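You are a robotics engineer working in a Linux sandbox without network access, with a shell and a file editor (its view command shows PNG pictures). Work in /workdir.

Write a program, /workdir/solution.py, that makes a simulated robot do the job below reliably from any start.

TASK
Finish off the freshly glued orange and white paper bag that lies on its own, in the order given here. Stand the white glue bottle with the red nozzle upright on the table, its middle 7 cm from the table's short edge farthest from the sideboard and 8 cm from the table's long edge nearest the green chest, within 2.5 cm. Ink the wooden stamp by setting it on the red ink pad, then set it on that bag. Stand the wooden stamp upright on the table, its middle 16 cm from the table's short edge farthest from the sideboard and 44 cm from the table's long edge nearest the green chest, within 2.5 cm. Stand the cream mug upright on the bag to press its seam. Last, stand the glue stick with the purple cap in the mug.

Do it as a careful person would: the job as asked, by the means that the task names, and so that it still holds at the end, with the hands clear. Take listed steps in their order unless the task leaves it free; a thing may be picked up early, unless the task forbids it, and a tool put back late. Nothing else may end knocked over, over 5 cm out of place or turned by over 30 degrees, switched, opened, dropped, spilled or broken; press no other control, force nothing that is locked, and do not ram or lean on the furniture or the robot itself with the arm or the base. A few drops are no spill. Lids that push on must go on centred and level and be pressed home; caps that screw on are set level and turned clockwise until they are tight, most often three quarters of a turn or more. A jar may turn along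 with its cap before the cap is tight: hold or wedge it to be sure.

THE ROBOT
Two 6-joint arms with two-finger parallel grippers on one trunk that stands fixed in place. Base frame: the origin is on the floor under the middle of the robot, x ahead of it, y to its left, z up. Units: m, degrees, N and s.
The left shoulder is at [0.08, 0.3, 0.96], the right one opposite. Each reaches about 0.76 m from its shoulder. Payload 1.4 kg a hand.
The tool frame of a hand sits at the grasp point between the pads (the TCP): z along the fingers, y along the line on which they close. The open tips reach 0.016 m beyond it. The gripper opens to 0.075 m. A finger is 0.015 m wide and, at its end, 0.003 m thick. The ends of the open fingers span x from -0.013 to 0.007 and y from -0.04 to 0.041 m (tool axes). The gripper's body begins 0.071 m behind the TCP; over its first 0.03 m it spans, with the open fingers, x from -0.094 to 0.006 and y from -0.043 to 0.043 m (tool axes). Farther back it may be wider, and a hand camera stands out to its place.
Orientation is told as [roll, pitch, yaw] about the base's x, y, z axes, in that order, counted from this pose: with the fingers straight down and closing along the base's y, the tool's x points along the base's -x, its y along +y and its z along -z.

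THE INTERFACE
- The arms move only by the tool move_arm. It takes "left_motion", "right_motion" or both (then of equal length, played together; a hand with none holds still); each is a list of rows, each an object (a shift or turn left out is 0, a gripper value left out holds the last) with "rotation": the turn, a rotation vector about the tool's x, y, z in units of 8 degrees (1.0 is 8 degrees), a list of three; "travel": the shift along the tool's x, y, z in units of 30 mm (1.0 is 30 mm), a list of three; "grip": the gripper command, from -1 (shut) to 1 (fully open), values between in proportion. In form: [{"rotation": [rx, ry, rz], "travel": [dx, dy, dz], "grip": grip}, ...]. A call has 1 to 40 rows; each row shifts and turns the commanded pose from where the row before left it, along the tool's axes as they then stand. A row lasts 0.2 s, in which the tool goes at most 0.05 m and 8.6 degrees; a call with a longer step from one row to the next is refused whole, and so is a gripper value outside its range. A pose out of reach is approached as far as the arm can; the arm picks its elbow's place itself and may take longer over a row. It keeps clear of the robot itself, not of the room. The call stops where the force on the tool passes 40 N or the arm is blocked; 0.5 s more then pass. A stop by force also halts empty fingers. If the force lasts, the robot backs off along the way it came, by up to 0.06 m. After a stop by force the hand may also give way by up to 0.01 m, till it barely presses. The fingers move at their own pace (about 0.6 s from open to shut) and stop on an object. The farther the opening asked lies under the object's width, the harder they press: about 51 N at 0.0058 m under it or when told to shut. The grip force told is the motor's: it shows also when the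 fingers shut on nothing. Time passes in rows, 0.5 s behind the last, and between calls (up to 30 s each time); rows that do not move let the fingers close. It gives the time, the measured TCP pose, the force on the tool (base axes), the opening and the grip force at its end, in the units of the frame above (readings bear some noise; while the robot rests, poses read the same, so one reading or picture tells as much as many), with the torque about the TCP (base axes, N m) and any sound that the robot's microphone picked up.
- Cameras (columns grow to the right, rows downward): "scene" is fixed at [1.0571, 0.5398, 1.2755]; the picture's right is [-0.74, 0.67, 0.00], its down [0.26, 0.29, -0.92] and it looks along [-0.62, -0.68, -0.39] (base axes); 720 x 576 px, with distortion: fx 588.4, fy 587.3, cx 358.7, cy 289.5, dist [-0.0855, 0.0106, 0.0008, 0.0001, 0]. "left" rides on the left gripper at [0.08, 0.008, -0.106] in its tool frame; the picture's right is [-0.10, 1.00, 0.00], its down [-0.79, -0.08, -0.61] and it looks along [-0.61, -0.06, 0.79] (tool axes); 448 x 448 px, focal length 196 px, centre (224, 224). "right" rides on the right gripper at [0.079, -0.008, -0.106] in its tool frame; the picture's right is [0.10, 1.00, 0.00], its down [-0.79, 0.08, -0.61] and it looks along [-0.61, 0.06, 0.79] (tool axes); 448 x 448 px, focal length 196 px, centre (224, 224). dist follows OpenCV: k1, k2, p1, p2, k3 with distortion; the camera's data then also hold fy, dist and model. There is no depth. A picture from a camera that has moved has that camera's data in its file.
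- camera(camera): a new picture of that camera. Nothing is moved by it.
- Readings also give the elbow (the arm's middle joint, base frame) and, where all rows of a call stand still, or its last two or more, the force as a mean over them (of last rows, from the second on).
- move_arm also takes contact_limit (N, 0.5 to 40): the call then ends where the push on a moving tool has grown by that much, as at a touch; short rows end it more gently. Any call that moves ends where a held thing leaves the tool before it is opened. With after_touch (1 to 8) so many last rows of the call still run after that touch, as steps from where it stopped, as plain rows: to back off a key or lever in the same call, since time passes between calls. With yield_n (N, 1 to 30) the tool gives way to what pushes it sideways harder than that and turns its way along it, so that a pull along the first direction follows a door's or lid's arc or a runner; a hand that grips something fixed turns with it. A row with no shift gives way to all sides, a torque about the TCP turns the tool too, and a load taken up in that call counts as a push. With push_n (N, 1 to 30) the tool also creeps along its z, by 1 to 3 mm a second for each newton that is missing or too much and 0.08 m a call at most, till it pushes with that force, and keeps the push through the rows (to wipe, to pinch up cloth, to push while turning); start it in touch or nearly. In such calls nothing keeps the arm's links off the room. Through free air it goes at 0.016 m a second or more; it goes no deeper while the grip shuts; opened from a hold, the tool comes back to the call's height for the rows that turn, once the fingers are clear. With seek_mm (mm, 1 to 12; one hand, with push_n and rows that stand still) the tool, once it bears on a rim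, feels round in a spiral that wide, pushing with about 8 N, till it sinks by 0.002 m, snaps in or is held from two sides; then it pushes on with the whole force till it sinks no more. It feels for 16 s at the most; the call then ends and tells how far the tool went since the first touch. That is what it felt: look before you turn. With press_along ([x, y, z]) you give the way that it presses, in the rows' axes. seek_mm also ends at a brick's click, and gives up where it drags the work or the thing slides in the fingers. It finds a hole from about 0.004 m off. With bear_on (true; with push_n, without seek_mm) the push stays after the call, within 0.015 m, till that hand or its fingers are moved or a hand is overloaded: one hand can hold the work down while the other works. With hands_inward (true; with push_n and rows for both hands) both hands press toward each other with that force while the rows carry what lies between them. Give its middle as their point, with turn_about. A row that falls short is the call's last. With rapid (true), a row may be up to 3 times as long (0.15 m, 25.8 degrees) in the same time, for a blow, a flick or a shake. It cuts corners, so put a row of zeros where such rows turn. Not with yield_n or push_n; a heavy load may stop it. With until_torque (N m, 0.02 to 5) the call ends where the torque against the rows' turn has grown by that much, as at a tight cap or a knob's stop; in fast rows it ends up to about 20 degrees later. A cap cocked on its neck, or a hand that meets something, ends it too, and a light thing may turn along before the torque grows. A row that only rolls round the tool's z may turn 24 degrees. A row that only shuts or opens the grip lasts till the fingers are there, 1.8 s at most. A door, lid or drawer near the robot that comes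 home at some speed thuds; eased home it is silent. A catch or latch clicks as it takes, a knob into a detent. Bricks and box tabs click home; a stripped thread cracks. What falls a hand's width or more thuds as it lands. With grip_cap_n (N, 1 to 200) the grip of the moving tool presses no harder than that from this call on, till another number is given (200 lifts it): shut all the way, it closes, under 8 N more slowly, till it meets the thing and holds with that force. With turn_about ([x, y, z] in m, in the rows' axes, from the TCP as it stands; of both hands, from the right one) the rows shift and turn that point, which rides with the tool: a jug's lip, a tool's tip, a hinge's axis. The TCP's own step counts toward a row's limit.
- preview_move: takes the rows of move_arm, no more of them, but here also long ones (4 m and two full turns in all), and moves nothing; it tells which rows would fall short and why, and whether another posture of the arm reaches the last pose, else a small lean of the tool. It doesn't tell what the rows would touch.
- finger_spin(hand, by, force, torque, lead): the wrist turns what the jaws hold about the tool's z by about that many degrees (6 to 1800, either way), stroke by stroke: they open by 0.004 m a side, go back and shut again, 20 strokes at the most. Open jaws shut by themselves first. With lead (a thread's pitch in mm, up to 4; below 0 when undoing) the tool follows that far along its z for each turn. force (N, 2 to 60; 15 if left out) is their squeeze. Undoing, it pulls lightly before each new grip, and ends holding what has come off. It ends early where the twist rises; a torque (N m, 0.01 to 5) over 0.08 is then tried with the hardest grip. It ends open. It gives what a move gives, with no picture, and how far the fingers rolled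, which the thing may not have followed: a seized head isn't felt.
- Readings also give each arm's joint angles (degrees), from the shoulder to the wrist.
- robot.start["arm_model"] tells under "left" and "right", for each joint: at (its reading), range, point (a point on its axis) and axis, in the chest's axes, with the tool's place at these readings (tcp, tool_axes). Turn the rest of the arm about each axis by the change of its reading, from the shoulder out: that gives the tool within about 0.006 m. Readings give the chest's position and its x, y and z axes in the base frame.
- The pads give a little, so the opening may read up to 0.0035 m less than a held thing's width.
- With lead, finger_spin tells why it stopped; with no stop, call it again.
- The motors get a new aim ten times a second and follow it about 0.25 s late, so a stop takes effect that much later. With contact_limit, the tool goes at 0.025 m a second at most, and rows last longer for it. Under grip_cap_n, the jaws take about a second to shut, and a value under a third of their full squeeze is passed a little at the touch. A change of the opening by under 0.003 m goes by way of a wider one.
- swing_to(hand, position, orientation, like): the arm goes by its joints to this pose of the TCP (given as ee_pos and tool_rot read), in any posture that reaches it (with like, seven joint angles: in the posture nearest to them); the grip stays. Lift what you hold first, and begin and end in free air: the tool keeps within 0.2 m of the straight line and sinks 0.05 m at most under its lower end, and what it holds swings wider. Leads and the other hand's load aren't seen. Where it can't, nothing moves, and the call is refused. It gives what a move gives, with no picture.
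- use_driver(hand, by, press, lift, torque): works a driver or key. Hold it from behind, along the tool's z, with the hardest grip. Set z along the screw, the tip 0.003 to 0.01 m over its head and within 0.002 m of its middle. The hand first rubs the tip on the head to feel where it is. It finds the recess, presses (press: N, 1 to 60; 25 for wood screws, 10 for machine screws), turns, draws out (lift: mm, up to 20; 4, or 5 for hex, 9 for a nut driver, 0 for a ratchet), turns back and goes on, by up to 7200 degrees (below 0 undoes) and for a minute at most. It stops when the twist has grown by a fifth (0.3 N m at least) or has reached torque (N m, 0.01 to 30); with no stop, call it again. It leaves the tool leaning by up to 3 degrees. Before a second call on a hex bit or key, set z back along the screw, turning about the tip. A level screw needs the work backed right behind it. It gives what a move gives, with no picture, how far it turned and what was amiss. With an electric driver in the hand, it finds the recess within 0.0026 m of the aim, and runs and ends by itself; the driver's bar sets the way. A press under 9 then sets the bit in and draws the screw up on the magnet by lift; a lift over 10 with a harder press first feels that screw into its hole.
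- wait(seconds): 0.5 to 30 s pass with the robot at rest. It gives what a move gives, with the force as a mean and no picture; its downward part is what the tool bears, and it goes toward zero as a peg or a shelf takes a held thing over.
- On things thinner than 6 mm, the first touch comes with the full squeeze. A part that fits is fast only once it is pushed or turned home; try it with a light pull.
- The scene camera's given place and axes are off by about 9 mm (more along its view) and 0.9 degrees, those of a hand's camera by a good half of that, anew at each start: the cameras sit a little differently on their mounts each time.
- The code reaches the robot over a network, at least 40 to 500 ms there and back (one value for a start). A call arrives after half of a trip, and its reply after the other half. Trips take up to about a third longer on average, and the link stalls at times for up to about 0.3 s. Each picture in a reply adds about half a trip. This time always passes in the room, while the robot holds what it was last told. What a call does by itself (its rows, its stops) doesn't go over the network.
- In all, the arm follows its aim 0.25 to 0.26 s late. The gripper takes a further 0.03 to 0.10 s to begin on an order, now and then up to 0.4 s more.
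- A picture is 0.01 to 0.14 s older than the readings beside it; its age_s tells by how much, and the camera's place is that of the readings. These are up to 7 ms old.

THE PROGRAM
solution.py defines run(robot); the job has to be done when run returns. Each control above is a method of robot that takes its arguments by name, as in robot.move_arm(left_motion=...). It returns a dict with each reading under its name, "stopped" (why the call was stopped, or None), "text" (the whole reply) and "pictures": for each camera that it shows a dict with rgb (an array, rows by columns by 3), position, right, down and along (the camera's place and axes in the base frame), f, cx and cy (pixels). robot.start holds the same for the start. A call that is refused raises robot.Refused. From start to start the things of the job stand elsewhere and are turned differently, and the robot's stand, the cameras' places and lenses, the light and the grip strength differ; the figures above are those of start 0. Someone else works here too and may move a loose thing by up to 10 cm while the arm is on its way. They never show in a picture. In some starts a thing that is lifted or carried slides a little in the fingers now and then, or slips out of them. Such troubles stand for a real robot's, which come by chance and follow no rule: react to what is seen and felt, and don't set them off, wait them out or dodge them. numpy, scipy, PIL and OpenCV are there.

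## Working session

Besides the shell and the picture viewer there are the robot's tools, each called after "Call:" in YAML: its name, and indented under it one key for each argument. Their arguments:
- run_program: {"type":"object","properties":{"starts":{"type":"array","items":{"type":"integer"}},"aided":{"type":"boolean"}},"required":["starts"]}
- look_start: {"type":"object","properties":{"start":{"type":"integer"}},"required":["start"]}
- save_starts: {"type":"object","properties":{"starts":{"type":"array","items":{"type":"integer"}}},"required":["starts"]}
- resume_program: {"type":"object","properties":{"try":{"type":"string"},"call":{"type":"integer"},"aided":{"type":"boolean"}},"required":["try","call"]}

Start 0 reads:
t: 0.0
left_ee_pos: [0.3977, 0.3028, 0.8853]
left_tool_rot: [0.3, -0.2, -0.1]
left_force: [-0.3, 0.2, 0.1]
left_ft_torque: [0.01, -0.02, -0.01]
left_grip_width: 0.075
left_finger_force: 0.0
left_joint angles: [-0.2, 26.6, 0.0, 93.3, 59.8, 90.3, -0.3]
left_elbow: [0.1979, 0.2999, 1.196]
right_ee_pos: [0.2159, -0.5023, 1.0344]
right_tool_rot: [-0.9, 0.0, -0.1]
right_force: [-0.6, -0.1, -0.3]
right_ft_torque: [-0.05, -0.02, 0.01]
right_grip_width: 0.075
right_finger_force: 0.0
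right_joint angles: [-44.9, 3.2, 0.0, 88.9, 87.3, 90.7, -44.8]
right_elbow: [0.085, -0.325, 1.2242]
chest position: [-0.0002, 0.0001, 0.9601]
chest axes: [[1.0, -0.0002, 0.0], [0.0002, 1.0, 0.0], [0.0, 0.0, 1.0]]
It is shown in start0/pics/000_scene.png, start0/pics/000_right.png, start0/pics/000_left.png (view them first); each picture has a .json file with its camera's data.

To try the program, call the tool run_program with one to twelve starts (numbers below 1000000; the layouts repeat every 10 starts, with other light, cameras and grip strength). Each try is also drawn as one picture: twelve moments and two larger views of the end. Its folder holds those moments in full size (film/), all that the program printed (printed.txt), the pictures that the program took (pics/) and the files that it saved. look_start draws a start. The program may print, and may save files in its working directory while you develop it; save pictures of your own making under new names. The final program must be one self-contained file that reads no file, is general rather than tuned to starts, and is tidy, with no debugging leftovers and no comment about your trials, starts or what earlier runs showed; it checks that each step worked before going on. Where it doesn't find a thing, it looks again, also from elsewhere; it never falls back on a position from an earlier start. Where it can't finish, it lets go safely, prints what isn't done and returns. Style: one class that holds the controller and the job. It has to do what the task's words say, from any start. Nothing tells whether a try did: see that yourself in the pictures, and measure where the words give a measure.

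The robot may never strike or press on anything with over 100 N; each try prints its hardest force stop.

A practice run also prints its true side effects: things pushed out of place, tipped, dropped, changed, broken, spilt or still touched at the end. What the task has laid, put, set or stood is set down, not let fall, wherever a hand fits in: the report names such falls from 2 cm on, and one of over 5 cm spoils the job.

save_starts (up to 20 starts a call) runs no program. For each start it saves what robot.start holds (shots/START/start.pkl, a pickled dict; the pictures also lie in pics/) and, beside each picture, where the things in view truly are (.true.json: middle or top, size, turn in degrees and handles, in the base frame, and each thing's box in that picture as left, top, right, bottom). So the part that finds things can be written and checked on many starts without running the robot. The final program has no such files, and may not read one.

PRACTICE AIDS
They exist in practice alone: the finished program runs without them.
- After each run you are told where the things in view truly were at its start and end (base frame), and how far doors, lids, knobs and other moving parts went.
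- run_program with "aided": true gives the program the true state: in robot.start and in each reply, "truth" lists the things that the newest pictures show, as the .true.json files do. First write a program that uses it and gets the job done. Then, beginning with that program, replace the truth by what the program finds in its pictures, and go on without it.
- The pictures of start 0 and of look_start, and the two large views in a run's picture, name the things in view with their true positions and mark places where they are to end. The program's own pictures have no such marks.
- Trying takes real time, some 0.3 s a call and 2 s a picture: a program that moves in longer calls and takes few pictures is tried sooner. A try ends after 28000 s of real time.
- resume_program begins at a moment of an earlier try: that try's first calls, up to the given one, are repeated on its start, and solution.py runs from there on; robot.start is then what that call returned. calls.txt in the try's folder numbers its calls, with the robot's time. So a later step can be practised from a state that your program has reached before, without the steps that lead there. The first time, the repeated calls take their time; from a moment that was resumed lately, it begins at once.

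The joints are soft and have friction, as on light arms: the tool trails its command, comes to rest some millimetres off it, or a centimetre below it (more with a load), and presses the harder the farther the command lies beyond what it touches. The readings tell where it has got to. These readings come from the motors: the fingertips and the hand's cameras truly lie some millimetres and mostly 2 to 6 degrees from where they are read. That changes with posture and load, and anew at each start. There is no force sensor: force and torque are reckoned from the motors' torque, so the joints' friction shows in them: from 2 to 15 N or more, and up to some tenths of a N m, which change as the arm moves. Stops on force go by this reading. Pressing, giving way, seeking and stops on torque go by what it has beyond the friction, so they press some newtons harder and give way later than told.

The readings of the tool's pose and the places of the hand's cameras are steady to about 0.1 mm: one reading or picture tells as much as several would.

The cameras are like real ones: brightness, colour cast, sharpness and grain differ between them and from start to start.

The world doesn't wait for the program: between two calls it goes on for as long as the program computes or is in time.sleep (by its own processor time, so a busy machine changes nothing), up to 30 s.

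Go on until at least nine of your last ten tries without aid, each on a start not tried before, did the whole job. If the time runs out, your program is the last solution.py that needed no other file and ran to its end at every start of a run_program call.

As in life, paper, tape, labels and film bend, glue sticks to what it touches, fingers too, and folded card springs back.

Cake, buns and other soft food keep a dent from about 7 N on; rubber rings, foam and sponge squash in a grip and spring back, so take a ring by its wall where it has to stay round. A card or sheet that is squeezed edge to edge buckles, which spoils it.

```bash
cd /workdir; ls -laR . | head -50; cat start0/pics/*.json; nproc; free -g
```

```text
.:
total 16
drwxr-xr-x  4 agent agent 4096 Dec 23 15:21 .
drwxr-xr-x 22 root  root  4096 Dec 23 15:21 ..
drwxr-xr-x  2 agent agent 4096 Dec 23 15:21 pics
drwxr-xr-x  3 agent agent 4096 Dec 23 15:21 start0

./pics:
total 8
drwxr-xr-x 2 agent agent 4096 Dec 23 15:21 .
drwxr-xr-x 4 agent agent 4096 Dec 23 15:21 ..

./start0:
total 12
drwxr-xr-x 3 agent agent 4096 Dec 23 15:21 .
drwxr-xr-x 4 agent agent 4096 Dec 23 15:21 ..
drwxr-xr-x 2 agent agent 4096 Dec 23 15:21 pics

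./start0/pics:
total 1208
drwxr-xr-x 2 agent agent   4096 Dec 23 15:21 .
drwxr-xr-x 3 agent agent   4096 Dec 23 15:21 ..
-rw-r--r-- 1 agent agent    197 Jan  1  1970 000_left.json
-rw-r--r-- 1 agent agent 323331 Jan  1  1970 000_left.png
-rw-r--r-- 1 agent agent    200 Jan  1  1970 000_right.json
-rw-r--r-- 1 agent agent 265982 Jan  1  1970 000_right.png
-rw-r--r-- 1 agent agent    275 Jan  1  1970 000_scene.json
-rw-r--r-- 1 agent agent 623136 Jan  1  1970 000_scene.png
{"position": [0.3182, 0.3097, 0.9908], "right": [0.0994, 0.995, 0.0069], "down": [0.785, -0.0828, 0.6141], "along": [0.6116, -0.0556, -0.7893], "f": 195.5, "cx": 224.0, "cy": 224.0, "age_s": 0.075}{"position": [0.1358, -0.5083, 1.1409], "right": [-0.0949, 0.9954, -0.0157], "down": [0.7879, 0.0847, 0.6099], "along": [0.6085, 0.0456, -0.7923], "f": 195.5, "cx": 224.0, "cy": 224.0, "age_s": 0.078}{"position": [1.0571, 0.5398, 1.2755], "right": [-0.7386, 0.6741, 0.0], "down": [0.264, 0.2892, -0.9201], "along": [-0.6203, -0.6796, -0.3916], "f": 588.4, "cx": 358.7, "cy": 289.5, "fy": 587.3, "dist": [-0.0855, 0.0106, 0.0008, 0.0001, 0], "model": "radial", "age_s": 0.082}2
               total        used        free      shared  buff/cache   available
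Mem:               3           0           3           0           0           3
Swap:              0           0           0
```

View /workdir/start0/pics/000_scene.png

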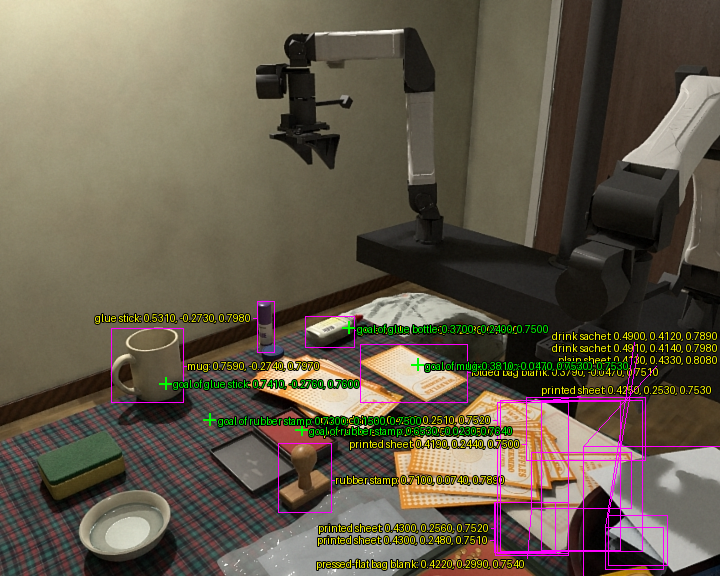

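View /workdir/start0/pics/000_left.png

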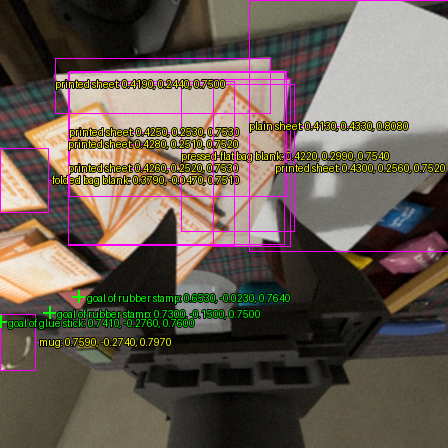

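View /workdir/start0/pics/000_right.png

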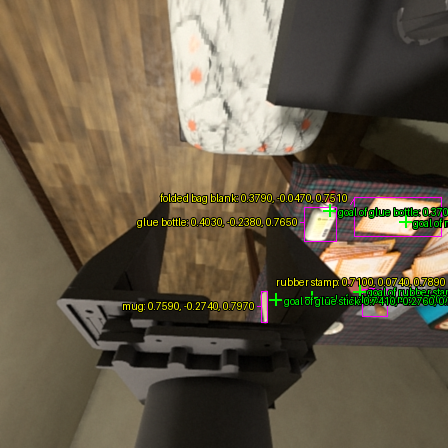

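Call:
save_starts:
  starts: [0,1,2,3,4,5,6,7,8,9,10,11,12,13,14,15,16,17,18,19]

```text
shots/0: start.pkl, pics/000_scene.true.json, pics/000_right.true.json, pics/000_left.true.json
shots/1: start.pkl, pics/000_scene.true.json, pics/000_right.true.json, pics/000_left.true.json
shots/2: start.pkl, pics/000_scene.true.json, pics/000_right.true.json, pics/000_left.true.json
shots/3: start.pkl, pics/000_scene.true.json, pics/000_right.true.json, pics/000_left.true.json
shots/4: start.pkl, pics/000_scene.true.json, pics/000_right.true.json, pics/000_left.true.json
shots/5: start.pkl, pics/000_scene.true.json, pics/000_right.true.json, pics/000_left.true.json
shots/6: start.pkl, pics/000_scene.true.json, pics/000_right.true.json, pics/000_left.true.json
shots/7: start.pkl, pics/000_scene.true.json, pics/000_right.true.json, pics/000_left.true.json
shots/8: start.pkl, pics/000_scene.true.json, pics/000_right.true.json, pics/000_left.true.json
shots/9: start.pkl, pics/000_scene.true.json, pics/000_right.true.json, pics/000_left.true.json
shots/10: start.pkl, pics/000_scene.true.json, pics/000_right.true.json, pics/000_left.true.json
shots/11: start.pkl, pics/000_scene.true.json, pics/000_right.true.json, pics/000_left.true.json
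shots/12: start.pkl, pics/000_scene.true.json, pics/000_right.true.json, pics/000_left.true.json
shots/13: start.pkl, pics/000_scene.true.json, pics/000_right.true.json, pics/000_left.true.json
shots/14: start.pkl, pics/000_scene.true.json, pics/000_right.true.json, pics/000_left.true.json
shots/15: start.pkl, pics/000_scene.true.json, pics/000_right.true.json, pics/000_left.true.json
shots/16: start.pkl, pics/000_scene.true.json, pics/000_right.true.json, pics/000_left.true.json
shots/17: start.pkl, pics/000_scene.true.json, pics/000_right.true.json, pics/000_left.true.json
shots/18: start.pkl, pics/000_scene.true.json, pics/000_right.true.json, pics/000_left.true.json
shots/19: start.pkl, pics/000_scene.true.json, pics/000_right.true.json, pics/000_left.true.json
```

Call:
look_start:
  start: 1

```text
t: 0.0
left_ee_pos: [0.3963, 0.3031, 0.886]
left_tool_rot: [0.4, 0.2, 0.0]
left_force: [-1.4, -0.2, -0.1]
left_ft_torque: [0.0, 0.01, -0.02]
left_grip_width: 0.075
left_finger_force: 0.0
left_joint angles: [-0.3, 26.7, 0.0, 93.1, 60.3, 90.4, -0.3]
left_elbow: [0.1991, 0.3008, 1.1959]
right_ee_pos: [0.3972, -0.3004, 0.8842]
right_tool_rot: [0.5, -0.1, 0.0]
right_force: [-0.4, -0.1, -0.6]
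right_ft_torque: [0.0, -0.01, 0.0]
right_grip_width: 0.075
right_finger_force: 0.1
right_joint angles: [-0.3, 26.8, 0.0, 93.4, 59.8, 89.5, -0.3]
right_elbow: [0.199, -0.3009, 1.1961]
chest position: [-0.0003, -0.0001, 0.9599]
chest axes: [[1.0, 0.0, 0.0], [0.0, 1.0, 0.0], [0.0, 0.0, 1.0]]
pictures: runs/002_start1/pics/000_scene.png, runs/002_start1/pics/000_right.png, runs/002_start1/pics/000_left.png
```

```bash
cd /workdir; ls -R shots/0 runs; for c in scene left right; do python3 -m json.tool shots/0/pics/000_$c.true.json | tr -d '\n ' | sed 's/},{/},\n{/g'; echo; echo; done; python3 -c "
import pickle
s=pickle.load(open('shots/0/start.pkl','rb'))
for k,v in s.items():
    if k=='pictures':
        for c,p in v.items(): print(c,{a:(b if a!='rgb' else b.shape) for a,b in p.items()})
    else: print(k,':',v)
"; python3 -c "import cv2,scipy,numpy,sys;print(cv2.__version__,scipy.__version__,numpy.__version__,sys.version)"; pip list 2>/dev/null
```

```text
runs:
002_start1

runs/002_start1:
pics

runs/002_start1/pics:
000_left.json
000_left.png
000_right.json
000_right.png
000_scene.json
000_scene.png

shots/0:
pics
start.pkl

shots/0/pics:
000_left.json
000_left.png
000_left.true.json
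000_right.json
000_right.png
000_right.true.json
000_scene.json
000_scene.png
000_scene.true.json
{"time_s":0.0,"things":[{"name":"gluebottle","centre":[0.403,-0.238,0.765],"size":[0.053,0.03,0.099],"yaw":-87.0,"tilt":90,"foot_top_z":[0.75,0.78],"box":[305,316,354,347]},
{"name":"rubberstamp","centre":[0.71,0.074,0.789],"size":[0.062,0.032,0.078],"yaw":0.0,"tilt":0,"foot_top_z":[0.75,0.828],"handles":[[0.71,0.074,0.811]],"box":[278,443,331,512]},
{"name":"inkpad","top":[0.653,-0.023,0.764],"size":[0.096,0.058],"yaw":-90.0},
{"name":"foldedbagblank","centre":[0.379,-0.047,0.751],"corners":[[0.437,0.035,0.75],[0.334,0.038,0.75],[0.33,-0.125,0.75],[0.433,-0.128,0.75]],"top_z":0.752,"own_corners":[[0.348,0.037,0.751],[0.345,-0.112,0.751],[0.33,-0.125,0.751],[0.334,0.038,0.751]],"lies_open":0.49,"box":[360,344,467,402]},
{"name":"mug","centre":[0.759,-0.274,0.797],"size":[0.116,0.078,0.095],"yaw":8.0,"tilt":0,"foot_top_z":[0.75,0.845],"handles":[[0.812,-0.266,0.805]],"box":[111,328,183,402]},
{"name":"gluestick","centre":[0.531,-0.273,0.798],"size":[0.025,0.024,0.097],"yaw":109.0,"tilt":0,"foot_top_z":[0.75,0.847],"box":[257,301,274,352]},
{"name":"pressed-flatbagblank","centre":[0.422,0.299,0.754],"corners":[[0.517,0.281,0.754],[0.398,0.392,0.754],[0.328,0.317,0.754],[0.447,0.206,0.754]],"top_z":0.754,"own_corners":[[0.517,0.281,0.754],[0.398,0.392,0.754],[0.328,0.317,0.754],[0.447,0.206,0.754]],"lies_open":1.0,"box":[531,452,631,508]},
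{"name":"printedsheet","centre":[0.425,0.253,0.753],"corners":[[0.552,0.343,0.752],[0.326,0.372,0.753],[0.298,0.164,0.753],[0.524,0.134,0.752]],"top_z":0.753,"own_corners":[[0.326,0.372,0.753],[0.298,0.164,0.753],[0.524,0.134,0.752],[0.552,0.343,0.752]],"lies_open":1.0,"box":[541,401,620,550]},
{"name":"printedsheet","centre":[0.426,0.252,0.753],"corners":[[0.552,0.343,0.753],[0.326,0.371,0.753],[0.3,0.162,0.753],[0.526,0.134,0.753]],"top_z":0.753,"own_corners":[[0.326,0.371,0.753],[0.3,0.162,0.753],[0.526,0.134,0.753],[0.552,0.343,0.753]],"lies_open":1.0,"box":[500,400,642,551]},
{"name":"printedsheet","centre":[0.43,0.256,0.752],"corners":[[0.558,0.343,0.751],[0.333,0.377,0.752],[0.302,0.169,0.752],[0.527,0.136,0.752]],"top_z":0.752,"own_corners":[[0.333,0.377,0.752],[0.302,0.169,0.752],[0.527,0.136,0.752],[0.558,0.343,0.751]],"lies_open":1.0,"box":[495,502,568,555]},
{"name":"printedsheet","centre":[0.428,0.251,0.752],"corners":[[0.553,0.343,0.752],[0.327,0.369,0.752],[0.303,0.16,0.752],[0.529,0.134,0.752]],"top_z":0.752,"own_corners":[[0.327,0.369,0.752],[0.303,0.16,0.752],[0.529,0.134,0.752],[0.553,0.343,0.752]],"lies_open":1.0,"box":[497,402,568,553]},
{"name":"printedsheet","centre":[0.43,0.248,0.751],"corners":[[0.558,0.336,0.751],[0.332,0.368,0.751],[0.303,0.16,0.751],[0.528,0.129,0.751]],"top_z":0.751,"own_corners":[[0.332,0.368,0.751],[0.303,0.16,0.751],[0.528,0.129,0.751],[0.558,0.336,0.751]],"lies_open":1.0,"box":[494,502,555,552]},
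{"name":"printedsheet","centre":[0.419,0.244,0.75],"corners":[[0.541,0.34,0.75],[0.314,0.358,0.75],[0.297,0.149,0.75],[0.524,0.131,0.75]],"top_z":0.75,"own_corners":[[0.314,0.358,0.75],[0.297,0.149,0.75],[0.524,0.131,0.75],[0.541,0.34,0.75]],"lies_open":1.0,"box":[526,397,645,460]},
{"name":"plainsheet","centre":[0.413,0.433,0.808],"corners":[[0.539,0.455,0.799],[0.349,0.544,0.812],[0.288,0.411,0.797],[0.477,0.322,0.811]],"top_z":0.812,"own_corners":[[0.288,0.411,0.797],[0.477,0.322,0.811],[0.539,0.455,0.799],[0.349,0.544,0.812]],"lies_open":1.0,"box":[583,446,730,576]},
{"name":"drinksachet","centre":[0.491,0.414,0.798],"size":[0.062,0.085,0.008],"yaw":-91.0,"tilt":0,"foot_top_z":[0.793,0.802],"box":[608,515,667,565]},
{"name":"drinksachet","centre":[0.49,0.412,0.789],"size":[0.062,0.085,0.008],"yaw":-94.0,"tilt":0,"foot_top_z":[0.785,0.793],"box":[605,527,663,569]}]}

{"time_s":0.0,"things":[{"name":"gluebottle","centre":[0.403,-0.238,0.765],"size":[0.053,0.03,0.099],"yaw":-87.0,"tilt":90,"foot_top_z":[0.75,0.78]},
{"name":"rubberstamp","centre":[0.71,0.074,0.789],"size":[0.062,0.032,0.078],"yaw":0.0,"tilt":0,"foot_top_z":[0.75,0.828],"handles":[[0.71,0.074,0.811]]},
{"name":"inkpad","top":[0.653,-0.023,0.764],"size":[0.096,0.058],"yaw":-90.0},
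{"name":"foldedbagblank","centre":[0.379,-0.047,0.751],"corners":[[0.437,0.035,0.75],[0.334,0.038,0.75],[0.33,-0.125,0.75],[0.433,-0.128,0.75]],"top_z":0.752,"own_corners":[[0.348,0.037,0.751],[0.345,-0.112,0.751],[0.33,-0.125,0.751],[0.334,0.038,0.751]],"lies_open":0.49,"box":[0,148,48,212]},
{"name":"mug","centre":[0.759,-0.274,0.797],"size":[0.116,0.078,0.095],"yaw":8.0,"tilt":0,"foot_top_z":[0.75,0.845],"handles":[[0.812,-0.266,0.805]],"box":[0,314,35,370]},
{"name":"gluestick","centre":[0.531,-0.273,0.798],"size":[0.025,0.024,0.097],"yaw":109.0,"tilt":0,"foot_top_z":[0.75,0.847]},
{"name":"pressed-flatbagblank","centre":[0.422,0.299,0.754],"corners":[[0.517,0.281,0.754],[0.398,0.392,0.754],[0.328,0.317,0.754],[0.447,0.206,0.754]],"top_z":0.754,"own_corners":[[0.517,0.281,0.754],[0.398,0.392,0.754],[0.328,0.317,0.754],[0.447,0.206,0.754]],"lies_open":1.0,"box":[181,84,294,231]},
{"name":"printedsheet","centre":[0.425,0.253,0.753],"corners":[[0.552,0.343,0.752],[0.326,0.372,0.753],[0.298,0.164,0.753],[0.524,0.134,0.752]],"top_z":0.753,"own_corners":[[0.326,0.372,0.753],[0.298,0.164,0.753],[0.524,0.134,0.752],[0.552,0.343,0.752]],"lies_open":1.0,"box":[69,71,286,196]},
{"name":"printedsheet","centre":[0.426,0.252,0.753],"corners":[[0.552,0.343,0.753],[0.326,0.371,0.753],[0.3,0.162,0.753],[0.526,0.134,0.753]],"top_z":0.753,"own_corners":[[0.326,0.371,0.753],[0.3,0.162,0.753],[0.526,0.134,0.753],[0.552,0.343,0.753]],"lies_open":1.0,"box":[68,72,284,244]},
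{"name":"printedsheet","centre":[0.43,0.256,0.752],"corners":[[0.558,0.343,0.751],[0.333,0.377,0.752],[0.302,0.169,0.752],[0.527,0.136,0.752]],"top_z":0.752,"own_corners":[[0.333,0.377,0.752],[0.302,0.169,0.752],[0.527,0.136,0.752],[0.558,0.343,0.751]],"lies_open":1.0,"box":[213,79,290,246]},
{"name":"printedsheet","centre":[0.428,0.251,0.752],"corners":[[0.553,0.343,0.752],[0.327,0.369,0.752],[0.303,0.16,0.752],[0.529,0.134,0.752]],"top_z":0.752,"own_corners":[[0.327,0.369,0.752],[0.303,0.16,0.752],[0.529,0.134,0.752],[0.553,0.343,0.752]],"lies_open":1.0,"box":[68,81,234,245]},
{"name":"printedsheet","centre":[0.43,0.248,0.751],"corners":[[0.558,0.336,0.751],[0.332,0.368,0.751],[0.303,0.16,0.751],[0.528,0.129,0.751]],"top_z":0.751,"own_corners":[[0.332,0.368,0.751],[0.303,0.16,0.751],[0.528,0.129,0.751],[0.558,0.336,0.751]],"lies_open":1.0},
{"name":"printedsheet","centre":[0.419,0.244,0.75],"corners":[[0.541,0.34,0.75],[0.314,0.358,0.75],[0.297,0.149,0.75],[0.524,0.131,0.75]],"top_z":0.75,"own_corners":[[0.314,0.358,0.75],[0.297,0.149,0.75],[0.524,0.131,0.75],[0.541,0.34,0.75]],"lies_open":1.0,"box":[55,58,270,113]},
{"name":"plainsheet","centre":[0.413,0.433,0.808],"corners":[[0.539,0.455,0.799],[0.349,0.544,0.812],[0.288,0.411,0.797],[0.477,0.322,0.811]],"top_z":0.812,"own_corners":[[0.288,0.411,0.797],[0.477,0.322,0.811],[0.539,0.455,0.799],[0.349,0.544,0.812]],"lies_open":1.0,"box":[249,0,448,251]},
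{"name":"drinksachet","centre":[0.491,0.414,0.798],"size":[0.062,0.085,0.008],"yaw":-91.0,"tilt":0,"foot_top_z":[0.793,0.802]},
{"name":"drinksachet","centre":[0.49,0.412,0.789],"size":[0.062,0.085,0.008],"yaw":-94.0,"tilt":0,"foot_top_z":[0.785,0.793]}]}

{"time_s":0.0,"things":[{"name":"gluebottle","centre":[0.403,-0.238,0.765],"size":[0.053,0.03,0.099],"yaw":-87.0,"tilt":90,"foot_top_z":[0.75,0.78],"box":[304,207,336,241]},
{"name":"rubberstamp","centre":[0.71,0.074,0.789],"size":[0.062,0.032,0.078],"yaw":0.0,"tilt":0,"foot_top_z":[0.75,0.828],"handles":[[0.71,0.074,0.811]],"box":[362,289,387,316]},
{"name":"inkpad","top":[0.653,-0.023,0.764],"size":[0.096,0.058],"yaw":-90.0},
{"name":"foldedbagblank","centre":[0.379,-0.047,0.751],"corners":[[0.437,0.035,0.75],[0.334,0.038,0.75],[0.33,-0.125,0.75],[0.433,-0.128,0.75]],"top_z":0.752,"own_corners":[[0.348,0.037,0.751],[0.345,-0.112,0.751],[0.33,-0.125,0.751],[0.334,0.038,0.751]],"lies_open":0.49,"box":[354,197,441,236]},
{"name":"mug","centre":[0.759,-0.274,0.797],"size":[0.116,0.078,0.095],"yaw":8.0,"tilt":0,"foot_top_z":[0.75,0.845],"handles":[[0.812,-0.266,0.805]],"box":[261,291,267,322]},
{"name":"gluestick","centre":[0.531,-0.273,0.798],"size":[0.025,0.024,0.097],"yaw":109.0,"tilt":0,"foot_top_z":[0.75,0.847]},
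{"name":"pressed-flatbagblank","centre":[0.422,0.299,0.754],"corners":[[0.517,0.281,0.754],[0.398,0.392,0.754],[0.328,0.317,0.754],[0.447,0.206,0.754]],"top_z":0.754,"own_corners":[[0.517,0.281,0.754],[0.398,0.392,0.754],[0.328,0.317,0.754],[0.447,0.206,0.754]],"lies_open":1.0},
{"name":"printedsheet","centre":[0.425,0.253,0.753],"corners":[[0.552,0.343,0.752],[0.326,0.372,0.753],[0.298,0.164,0.753],[0.524,0.134,0.752]],"top_z":0.753,"own_corners":[[0.326,0.372,0.753],[0.298,0.164,0.753],[0.524,0.134,0.752],[0.552,0.343,0.752]],"lies_open":1.0},
{"name":"printedsheet","centre":[0.426,0.252,0.753],"corners":[[0.552,0.343,0.753],[0.326,0.371,0.753],[0.3,0.162,0.753],[0.526,0.134,0.753]],"top_z":0.753,"own_corners":[[0.326,0.371,0.753],[0.3,0.162,0.753],[0.526,0.134,0.753],[0.552,0.343,0.753]],"lies_open":1.0},
{"name":"printedsheet","centre":[0.43,0.256,0.752],"corners":[[0.558,0.343,0.751],[0.333,0.377,0.752],[0.302,0.169,0.752],[0.527,0.136,0.752]],"top_z":0.752,"own_corners":[[0.333,0.377,0.752],[0.302,0.169,0.752],[0.527,0.136,0.752],[0.558,0.343,0.751]],"lies_open":1.0},
{"name":"printedsheet","centre":[0.428,0.251,0.752],"corners":[[0.553,0.343,0.752],[0.327,0.369,0.752],[0.303,0.16,0.752],[0.529,0.134,0.752]],"top_z":0.752,"own_corners":[[0.327,0.369,0.752],[0.303,0.16,0.752],[0.529,0.134,0.752],[0.553,0.343,0.752]],"lies_open":1.0},
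{"name":"printedsheet","centre":[0.43,0.248,0.751],"corners":[[0.558,0.336,0.751],[0.332,0.368,0.751],[0.303,0.16,0.751],[0.528,0.129,0.751]],"top_z":0.751,"own_corners":[[0.332,0.368,0.751],[0.303,0.16,0.751],[0.528,0.129,0.751],[0.558,0.336,0.751]],"lies_open":1.0},
{"name":"printedsheet","centre":[0.419,0.244,0.75],"corners":[[0.541,0.34,0.75],[0.314,0.358,0.75],[0.297,0.149,0.75],[0.524,0.131,0.75]],"top_z":0.75,"own_corners":[[0.314,0.358,0.75],[0.297,0.149,0.75],[0.524,0.131,0.75],[0.541,0.34,0.75]],"lies_open":1.0},
{"name":"plainsheet","centre":[0.413,0.433,0.808],"corners":[[0.539,0.455,0.799],[0.349,0.544,0.812],[0.288,0.411,0.797],[0.477,0.322,0.811]],"top_z":0.812,"own_corners":[[0.288,0.411,0.797],[0.477,0.322,0.811],[0.539,0.455,0.799],[0.349,0.544,0.812]],"lies_open":1.0},
{"name":"drinksachet","centre":[0.491,0.414,0.798],"size":[0.062,0.085,0.008],"yaw":-91.0,"tilt":0,"foot_top_z":[0.793,0.802]},
{"name":"drinksachet","centre":[0.49,0.412,0.789],"size":[0.062,0.085,0.008],"yaw":-94.0,"tilt":0,"foot_top_z":[0.785,0.793]}]}

stopped : None
text : t: 0.0
left_ee_pos: [0.3977, 0.3028, 0.8853]
left_tool_rot: [0.3, -0.2, -0.1]
left_force: [-0.3, 0.2, 0.1]
left_ft_torque: [0.01, -0.02, -0.01]
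left_grip_width: 0.075
left_finger_force: 0.0
left_joint angles: [-0.2, 26.6, 0.0, 93.3, 59.8, 90.3, -0.3]
left_elbow: [0.1979, 0.2999, 1.196]
right_ee_pos: [0.2159, -0.5023, 1.0344]
right_tool_rot: [-0.9, 0.0, -0.1]
right_force: [-0.6, -0.1, -0.3]
right_ft_torque: [-0.05, -0.02, 0.01]
right_grip_width: 0.075
right_finger_force: 0.0
right_joint angles: [-44.9, 3.2, 0.0, 88.9, 87.3, 90.7, -44.8]
right_elbow: [0.085, -0.325, 1.2242]
chest position: [-0.0002, 0.0001, 0.9601]
chest axes: [[1.0, -0.0002, 0.0], [0.0002, 1.0, 0.0], [0.0, 0.0, 1.0]]
t : 0.0
left_ee_pos : [0.3977, 0.3028, 0.8853]
left_tool_rot : [0.3, -0.2, -0.1]
left_force : [-0.3, 0.2, 0.1]
left_ft_torque : [0.01, -0.02, -0.01]
left_grip_width : 0.075
left_finger_force : 0.0
left_joint angles : [-0.2, 26.6, 0.0, 93.3, 59.8, 90.3, -0.3]
left_elbow : [0.1979, 0.2999, 1.196]
right_ee_pos : [0.2159, -0.5023, 1.0344]
right_tool_rot : [-0.9, 0.0, -0.1]
right_force : [-0.6, -0.1, -0.3]
right_ft_torque : [-0.05, -0.02, 0.01]
right_grip_width : 0.075
right_finger_force : 0.0
right_joint angles : [-44.9, 3.2, 0.0, 88.9, 87.3, 90.7, -44.8]
right_elbow : [0.085, -0.325, 1.2242]
chest position : [-0.0002, 0.0001, 0.9601]
chest axes : [[1.0, -0.0002, 0.0], [0.0002, 1.0, 0.0], [0.0, 0.0, 1.0]]
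scene {'position': array([1.0571, 0.5398, 1.2755]), 'right': array([-0.7386,  0.6741,  0.    ]), 'down': array([ 0.264 ,  0.2892, -0.9201]), 'along': array([-0.6203, -0.6796, -0.3916]), 'f': 588.4, 'cx': 358.7, 'cy': 289.5, 'fy': 587.3, 'dist': array([-0.0855,  0.0106,  0.0008,  0.0001,  0.    ]), 'model': 'radial', 'age_s': 0.082, 'rgb': (576, 720, 3)}
right {'position': array([ 0.1358, -0.5083,  1.1409]), 'right': array([-0.0949,  0.9954, -0.0157]), 'down': array([0.7879, 0.0847, 0.6099]), 'along': array([ 0.6085,  0.0456, -0.7923]), 'f': 195.5, 'cx': 224.0, 'cy': 224.0, 'age_s': 0.078, 'rgb': (448, 448, 3)}
left {'position': array([0.3182, 0.3097, 0.9908]), 'right': array([0.0994, 0.995 , 0.0069]), 'down': array([ 0.785 , -0.0828,  0.6141]), 'along': array([ 0.6116, -0.0556, -0.7893]), 'f': 195.5, 'cx': 224.0, 'cy': 224.0, 'age_s': 0.075, 'rgb': (448, 448, 3)}
arm_model : {'left': {'at': [-0.22, 26.65, 0.0, 93.26, 59.85, 90.34, -0.29], 'range': [[-148.0, 173.0], [-88.0, 118.0], [0.0, 0.0], [2.0, 175.0], [-88.0, 88.0], [2.0, 178.0], [-118.0, 118.0]], 'point': [[0.06, 0.3, -0.0409], [0.08, 0.3001, 0.0], [0.08, 0.3001, 0.0], [0.1984, 0.3005, 0.236], [0.4407, 0.3014, 0.1658], [0.4805, 0.3016, 0.092], [0.4411, 0.3017, 0.0565]], 'axis': [[0.0, 0.0, -1.0], [-0.0038, 1.0, 0.0], [0.0, 0.0, 0.0], [-0.0038, 1.0, 0.0], [-0.0038, 1.0, 0.0], [1.0, 0.0038, 0.0042], [-0.0041, -0.006, 1.0]], 'slides': [False, False, False, False, False, False, False], 'tcp': [0.3977, 0.3025, -0.0747], 'tool_axes': [[-1.0, 0.0013, -0.0041], [0.0013, 1.0, 0.006], [0.0041, 0.006, -1.0]]}, 'right': {'at': [-44.93, 3.21, 0.0, 88.86, 87.26, 90.66, -44.83], 'range': [[-148.0, 173.0], [-88.0, 118.0], [0.0, 0.0], [2.0, 175.0], [-88.0, 88.0], [2.0, 178.0], [-118.0, 118.0]], 'point': [[0.06, -0.3, -0.0409], [0.0742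, -0.3141, 0.0], [0.0742, -0.3141, 0.0], [0.0847, -0.3246, 0.2636], [0.2595, -0.499, 0.3147], [0.2881, -0.5275, 0.2411], [0.2601, -0.5002, 0.2054]], 'axis': [[0.0, 0.0, 1.0], [0.7062, 0.708, 0.0], [0.0, 0.0, 0.0], [0.7062, 0.708, 0.0], [0.7062, 0.708, 0.0], [-0.708, 0.7062, -0.0116], [0.0001, -0.0164, -0.9999]], 'slides': [False, False, False, False, False, False, False], 'tcp': [0.2161, -0.5023, 0.0744], 'tool_axes': [[-1.0, 0.0017, -0.0001], [0.0017, 0.9999, -0.0164], [0.0001, -0.0164, -0.9999]]}}
4.12.0 1.16.1 2.3.5 3.13.15 (main, Aug  5 2026, 12:25:43) [GCC 15.3.0]
```

View /workdir/runs/002_start1/pics/000_scene.png

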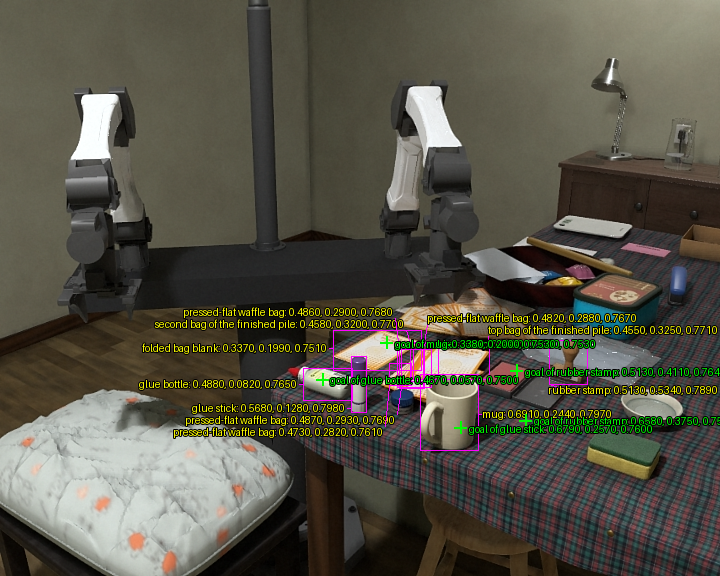

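```bash
cd /workdir; mkdir -p dev; cat > dev/mont.py <<'E'
import sys,cv2,numpy as np
def mont(files,out,cols,scale=1.0):
    ims=[cv2.imread(f) if isinstance(f,str) else f for f in files]
    ims=[cv2.resize(i,None,fx=scale,fy=scale,interpolation=cv2.INTER_AREA if scale<1 else cv2.INTER_CUBIC) for i in ims]
    h=max(i.shape[0] for i in ims);w=max(i.shape[1] for i in ims)
    rows=(len(ims)+cols-1)//cols
    M=np.zeros((rows*h,cols*w,3),np.uint8)
    for k,i in enumerate(ims):
        M[k//cols*h:k//cols*h+i.shape[0],k%cols*w:k%cols*w+i.shape[1]]=i
    cv2.imwrite(out,M)
if __name__=='__main__':
    mont(sys.argv[4:],sys.argv[1],int(sys.argv[2]),float(sys.argv[3]))
E
python3 dev/mont.py dev/a.png 2 1 shots/{0,2,3,4}/pics/000_scene.png
python3 dev/mont.py dev/b.png 2 1 shots/{5,6,7,8}/pics/000_scene.png
python3 dev/mont.py dev/c.png 2 1 shots/{9,10,11,12}/pics/000_scene.png
python3 - <<'E'
import json,pickle
for s in range(20):
    T=json.load(open(f'shots/{s}/pics/000_scene.true.json'))['things']
    st=pickle.load(open(f'shots/{s}/start.pkl','rb'))
    p=st['pictures']['scene']
    print(s,'cam',p['position'],p['along'],p['f'],p['rgb'].shape,'L',st['left_ee_pos'],'R',st['right_ee_pos'],'chest',st['chest position'])
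    if s<12:
      for t in T:
        if t['name'] in('glue bottle','rubber stamp','ink pad','folded bag blank','mug','glue stick'):
            print('   ',t['name'],t.get('centre',t.get('top')),t.get('size'),t.get('yaw'),t.get('tilt'),t.get('corners',''))
E
```

```text
0 cam [1.0571 0.5398 1.2755] [-0.6203 -0.6796 -0.3916] 588.4 (576, 720, 3) L [0.3977, 0.3028, 0.8853] R [0.2159, -0.5023, 1.0344] chest [-0.0002, 0.0001, 0.9601]
    glue bottle [0.403, -0.238, 0.765] [0.053, 0.03, 0.099] -87.0 90 
    rubber stamp [0.71, 0.074, 0.789] [0.062, 0.032, 0.078] 0.0 0 
    ink pad [0.653, -0.023, 0.764] [0.096, 0.058] -90.0 None 
    folded bag blank [0.379, -0.047, 0.751] None None None [[0.437, 0.035, 0.75], [0.334, 0.038, 0.75], [0.33, -0.125, 0.75], [0.433, -0.128, 0.75]]
    mug [0.759, -0.274, 0.797] [0.116, 0.078, 0.095] 8.0 0 
    glue stick [0.531, -0.273, 0.798] [0.025, 0.024, 0.097] 109.0 0 
1 cam [ 1.6101 -0.0447  1.3708] [-0.9226  0.1351 -0.3614] 709.0 (576, 720, 3) L [0.3963, 0.3031, 0.886] R [0.3972, -0.3004, 0.8842] chest [-0.0003, -0.0001, 0.9599]
    glue bottle [0.488, 0.082, 0.765] [0.053, 0.03, 0.099] -42.0 90 
    rubber stamp [0.513, 0.534, 0.789] [0.062, 0.032, 0.078] 45.0 0 
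    ink pad [0.513, 0.411, 0.764] [0.096, 0.058] -45.0 None 
    folded bag blank [0.337, 0.199, 0.751] None None None [[0.32, 0.299, 0.75], [0.245, 0.228, 0.75], [0.357, 0.109, 0.75], [0.432, 0.18, 0.75]]
    mug [0.691, 0.244, 0.797] [0.116, 0.078, 0.095] -50.0 0 
    glue stick [0.568, 0.128, 0.798] [0.025, 0.024, 0.097] -155.0 0 
2 cam [ 1.4462 -0.5793  1.353 ] [-0.8568  0.3497 -0.379 ] 709.0 (576, 720, 3) L [0.3063, 0.2979, 1.0334] R [0.2315, -0.4861, 1.0337] chest [-0.0001, -0.0, 0.9601]
    glue bottle [0.353, -0.188, 0.765] [0.053, 0.03, 0.099] -87.0 90 
    rubber stamp [0.642, 0.116, 0.789] [0.062, 0.032, 0.078] 0.0 0 
    ink pad [0.603, 0.027, 0.764] [0.096, 0.058] -90.0 None 
    folded bag blank [0.329, 0.003, 0.751] None None None [[0.387, 0.085, 0.75], [0.284, 0.088, 0.75], [0.28, -0.075, 0.75], [0.383, -0.078, 0.75]]
    mug [0.674, -0.218, 0.797] [0.116, 0.078, 0.095] -1.0 0 
    glue stick [0.374, -0.124, 0.798] [0.025, 0.024, 0.097] -112.0 0 
3 cam [ 1.1247 -0.4533  1.1766] [-0.8419  0.445  -0.3053] 663.1 (576, 720, 3) L [0.3946, 0.301, 0.8878] R [0.3964, -0.3025, 0.884] chest [-0.0, 0.0001, 0.96]
    glue bottle [0.353, -0.288, 0.765] [0.053, 0.03, 0.099] -87.0 90 
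    rubber stamp [0.6, 0.02, 0.789] [0.062, 0.032, 0.078] 0.0 0 
    ink pad [0.603, -0.073, 0.764] [0.096, 0.058] -90.0 None 
    folded bag blank [0.329, -0.097, 0.751] None None None [[0.387, -0.015, 0.75], [0.284, -0.012, 0.75], [0.28, -0.175, 0.75], [0.383, -0.178, 0.75]]
    mug [0.595, -0.314, 0.797] [0.116, 0.078, 0.095] 85.0 0 
    glue stick [0.451, -0.341, 0.798] [0.025, 0.024, 0.097] -92.0 0 
4 cam [1.0267 0.6247 1.2878] [-0.5895 -0.7234 -0.3594] 572.9 (576, 720, 3) L [0.3033, 0.3003, 1.033] R [0.2764, -0.2817, 1.0346] chest [-0.0, -0.0, 0.96]
    glue bottle [0.403, -0.288, 0.765] [0.053, 0.03, 0.099] -87.0 90 
    rubber stamp [0.675, 0.018, 0.789] [0.062, 0.032, 0.078] 0.0 0 
    ink pad [0.653, -0.073, 0.764] [0.096, 0.058] -90.0 None 
    folded bag blank [0.379, -0.097, 0.751] None None None [[0.437, -0.015, 0.75], [0.334, -0.012, 0.75], [0.33, -0.175, 0.75], [0.433, -0.178, 0.75]]
    mug [0.753, -0.319, 0.797] [0.116, 0.078, 0.095] 19.0 0 
    glue stick [0.488, -0.274, 0.798] [0.025, 0.024, 0.097] 10.0 0 
5 cam [0.9451 0.6122 1.2121] [-0.5822 -0.7475 -0.3199] 704.6 (576, 720, 3) L [0.3939, 0.3011, 0.8914] R [0.397, -0.2994, 0.8844] chest [-0.0001, -0.0002, 0.9601]
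    glue bottle [0.353, -0.188, 0.765] [0.053, 0.03, 0.099] -87.0 90 
    rubber stamp [0.629, 0.111, 0.789] [0.062, 0.032, 0.078] 0.0 0 
    ink pad [0.603, 0.027, 0.764] [0.096, 0.058] -90.0 None 
    folded bag blank [0.329, 0.003, 0.751] None None None [[0.387, 0.085, 0.75], [0.284, 0.088, 0.75], [0.28, -0.075, 0.75], [0.383, -0.078, 0.75]]
    mug [0.639, -0.21, 0.797] [0.116, 0.078, 0.095] -78.0 0 
    glue stick [0.503, -0.225, 0.798] [0.025, 0.024, 0.097] -139.0 0 
6 cam [1.0593 0.57   1.331 ] [-0.6032 -0.6775 -0.4209] 642.4 (576, 720, 3) L [0.3978, 0.301, 0.8855] R [0.3971, -0.3002, 0.8843] chest [0.0, -0.0001, 0.9601]
    glue bottle [0.353, -0.238, 0.765] [0.053, 0.03, 0.099] -87.0 90 
    rubber stamp [0.66, 0.063, 0.789] [0.062, 0.032, 0.078] 0.0 0 
    ink pad [0.603, -0.023, 0.764] [0.096, 0.058] -90.0 None 
    folded bag blank [0.329, -0.047, 0.751] None None None [[0.387, 0.035, 0.75], [0.284, 0.038, 0.75], [0.28, -0.125, 0.75], [0.383, -0.128, 0.75]]
    mug [0.726, -0.254, 0.797] [0.116, 0.078, 0.095] -40.0 0 
    glue stick [0.496, -0.281, 0.798] [0.025, 0.024, 0.097] -143.0 0 
7 cam [ 1.2761 -0.1708  1.202 ] [-0.9349  0.1314 -0.3297] 709.0 (576, 720, 3) L [0.3982, 0.3015, 0.8852] R [0.3971, -0.3007, 0.8845] chest [-0.0002, -0.0001, 0.9599]
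    glue bottle [0.353, -0.238, 0.765] [0.053, 0.03, 0.099] -87.0 90 
    rubber stamp [0.704, 0.064, 0.789] [0.062, 0.032, 0.078] 0.0 0 
    ink pad [0.603, -0.023, 0.764] [0.096, 0.058] -90.0 None 
    folded bag blank [0.329, -0.047, 0.751] None None None [[0.387, 0.035, 0.75], [0.284, 0.038, 0.75], [0.28, -0.125, 0.75], [0.383, -0.128, 0.75]]
    mug [0.689, -0.252, 0.797] [0.116, 0.078, 0.095] 162.0 0 
    glue stick [0.49, -0.283, 0.798] [0.025, 0.024, 0.097] -23.0 0 
8 cam [1.5499 0.1631 1.2185] [-0.9551 -0.1823 -0.2337] 709.0 (576, 720, 3) L [0.3995, 0.3004, 0.8851] R [0.3978, -0.3004, 0.8843] chest [0.0001, -0.0001, 0.96]
    glue bottle [0.303, -0.238, 0.765] [0.053, 0.03, 0.099] -87.0 90 
    rubber stamp [0.547, 0.072, 0.789] [0.062, 0.032, 0.078] 0.0 0 
    ink pad [0.553, -0.023, 0.764] [0.096, 0.058] -90.0 None 
    folded bag blank [0.279, -0.047, 0.751] None None None [[0.337, 0.035, 0.75], [0.234, 0.038, 0.75], [0.23, -0.125, 0.75], [0.333, -0.128, 0.75]]
    mug [0.614, -0.266, 0.797] [0.116, 0.078, 0.095] -94.0 0 
    glue stick [0.396, -0.237, 0.798] [0.025, 0.024, 0.097] -138.0 0 
9 cam [ 0.8956 -0.7234  1.1797] [-0.5423  0.7738 -0.3274] 631.3 (576, 720, 3) L [0.3061, 0.2999, 1.0334] R [0.2668, -0.1974, 1.0347] chest [0.0, 0.0001, 0.9601]
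    glue bottle [0.353, -0.238, 0.765] [0.053, 0.03, 0.099] -87.0 90 
    rubber stamp [0.706, 0.068, 0.789] [0.062, 0.032, 0.078] 0.0 0 
    ink pad [0.603, -0.023, 0.764] [0.096, 0.058] -90.0 None 
    folded bag blank [0.329, -0.047, 0.751] None None None [[0.387, 0.035, 0.75], [0.284, 0.038, 0.75], [0.28, -0.125, 0.75], [0.383, -0.128, 0.75]]
    mug [0.661, -0.263, 0.797] [0.116, 0.078, 0.095] -80.0 0 
    glue stick [0.581, -0.257, 0.798] [0.025, 0.024, 0.097] -176.0 0 
10 cam [ 1.2545 -0.4307  1.2028] [-0.8401  0.4056 -0.3601] 650.0 (576, 720, 3) L [0.3975, 0.301, 0.8856] R [0.3976, -0.297, 0.8845] chest [-0.0, 0.0, 0.9601]
    glue bottle [0.403, -0.238, 0.765] [0.053, 0.03, 0.099] -87.0 90 
    rubber stamp [0.71, 0.074, 0.789] [0.062, 0.032, 0.078] 0.0 0 
    ink pad [0.653, -0.023, 0.764] [0.096, 0.058] -90.0 None 
    folded bag blank [0.379, -0.047, 0.751] None None None [[0.437, 0.035, 0.75], [0.334, 0.038, 0.75], [0.33, -0.125, 0.75], [0.433, -0.128, 0.75]]
    mug [0.759, -0.274, 0.797] [0.116, 0.078, 0.095] 8.0 0 
    glue stick [0.531, -0.273, 0.798] [0.025, 0.024, 0.097] 109.0 0 
11 cam [ 0.9384 -0.5434  1.2608] [-0.5359  0.7766 -0.3312] 709.0 (576, 720, 3) L [0.2752, 0.3593, 1.0338] R [0.3975, -0.3026, 0.8843] chest [0.0001, -0.0002, 0.96]
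    glue bottle [0.488, 0.082, 0.765] [0.053, 0.03, 0.099] -42.0 90 
    rubber stamp [0.513, 0.534, 0.789] [0.062, 0.032, 0.078] 45.0 0 
    ink pad [0.513, 0.411, 0.764] [0.096, 0.058] -45.0 None 
    folded bag blank [0.337, 0.199, 0.751] None None None [[0.32, 0.299, 0.75], [0.245, 0.228, 0.75], [0.357, 0.109, 0.75], [0.432, 0.18, 0.75]]
    mug [0.691, 0.244, 0.797] [0.116, 0.078, 0.095] -50.0 0 
    glue stick [0.568, 0.128, 0.798] [0.025, 0.024, 0.097] -155.0 0 
12 cam [ 1.2221 -0.0719  1.2489] [-0.9133  0.0494 -0.4042] 709.0 (576, 720, 3) L [0.3987, 0.297, 0.8858] R [0.3986, -0.3029, 0.8845] chest [-0.0, 0.0001, 0.96]
13 cam [ 1.2119 -0.0871  1.2425] [-9.212e-01 -3.000e-04 -3.890e-01] 625.9 (576, 720, 3) L [0.3045, 0.3003, 1.0335] R [0.2818, -0.2745, 1.0347] chest [0.0001, 0.0, 0.9599]
14 cam [ 0.9778 -0.7848  1.2109] [-0.5747  0.723  -0.3833] 635.1 (576, 720, 3) L [0.394, 0.2975, 0.8907] R [0.3979, -0.2985, 0.8844] chest [-0.0, 0.0001, 0.9599]
15 cam [ 1.1477 -0.2622  1.2705] [-0.847  0.263 -0.462] 691.8 (576, 720, 3) L [0.3939, 0.3002, 0.8906] R [0.3967, -0.3028, 0.8845] chest [-0.0001, -0.0002, 0.96]
16 cam [ 1.3368 -0.1358  1.1452] [-0.9707  0.0637 -0.2318] 693.9 (576, 720, 3) L [0.3979, 0.3009, 0.8853] R [0.3971, -0.3002, 0.8843] chest [0.0, -0.0, 0.9599]
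17 cam [1.2501 0.1655 1.2815] [-0.869  -0.2563 -0.4232] 619.5 (576, 720, 3) L [0.3979, 0.3014, 0.8853] R [0.3971, -0.2975, 0.8846] chest [0.0004, -0.0001, 0.96]
18 cam [ 0.8409 -0.7454  1.0995] [-0.59    0.7855 -0.1869] 623.0 (576, 720, 3) L [0.3086, 0.3022, 1.0329] R [0.2608, -0.2062, 1.0344] chest [-0.0001, 0.0, 0.96]
19 cam [1.1319 0.4477 1.1895] [-0.7668 -0.5672 -0.3006] 613.7 (576, 720, 3) L [0.3977, 0.2994, 0.885] R [0.3973, -0.2975, 0.8842] chest [0.0, -0.0001, 0.9601]
```

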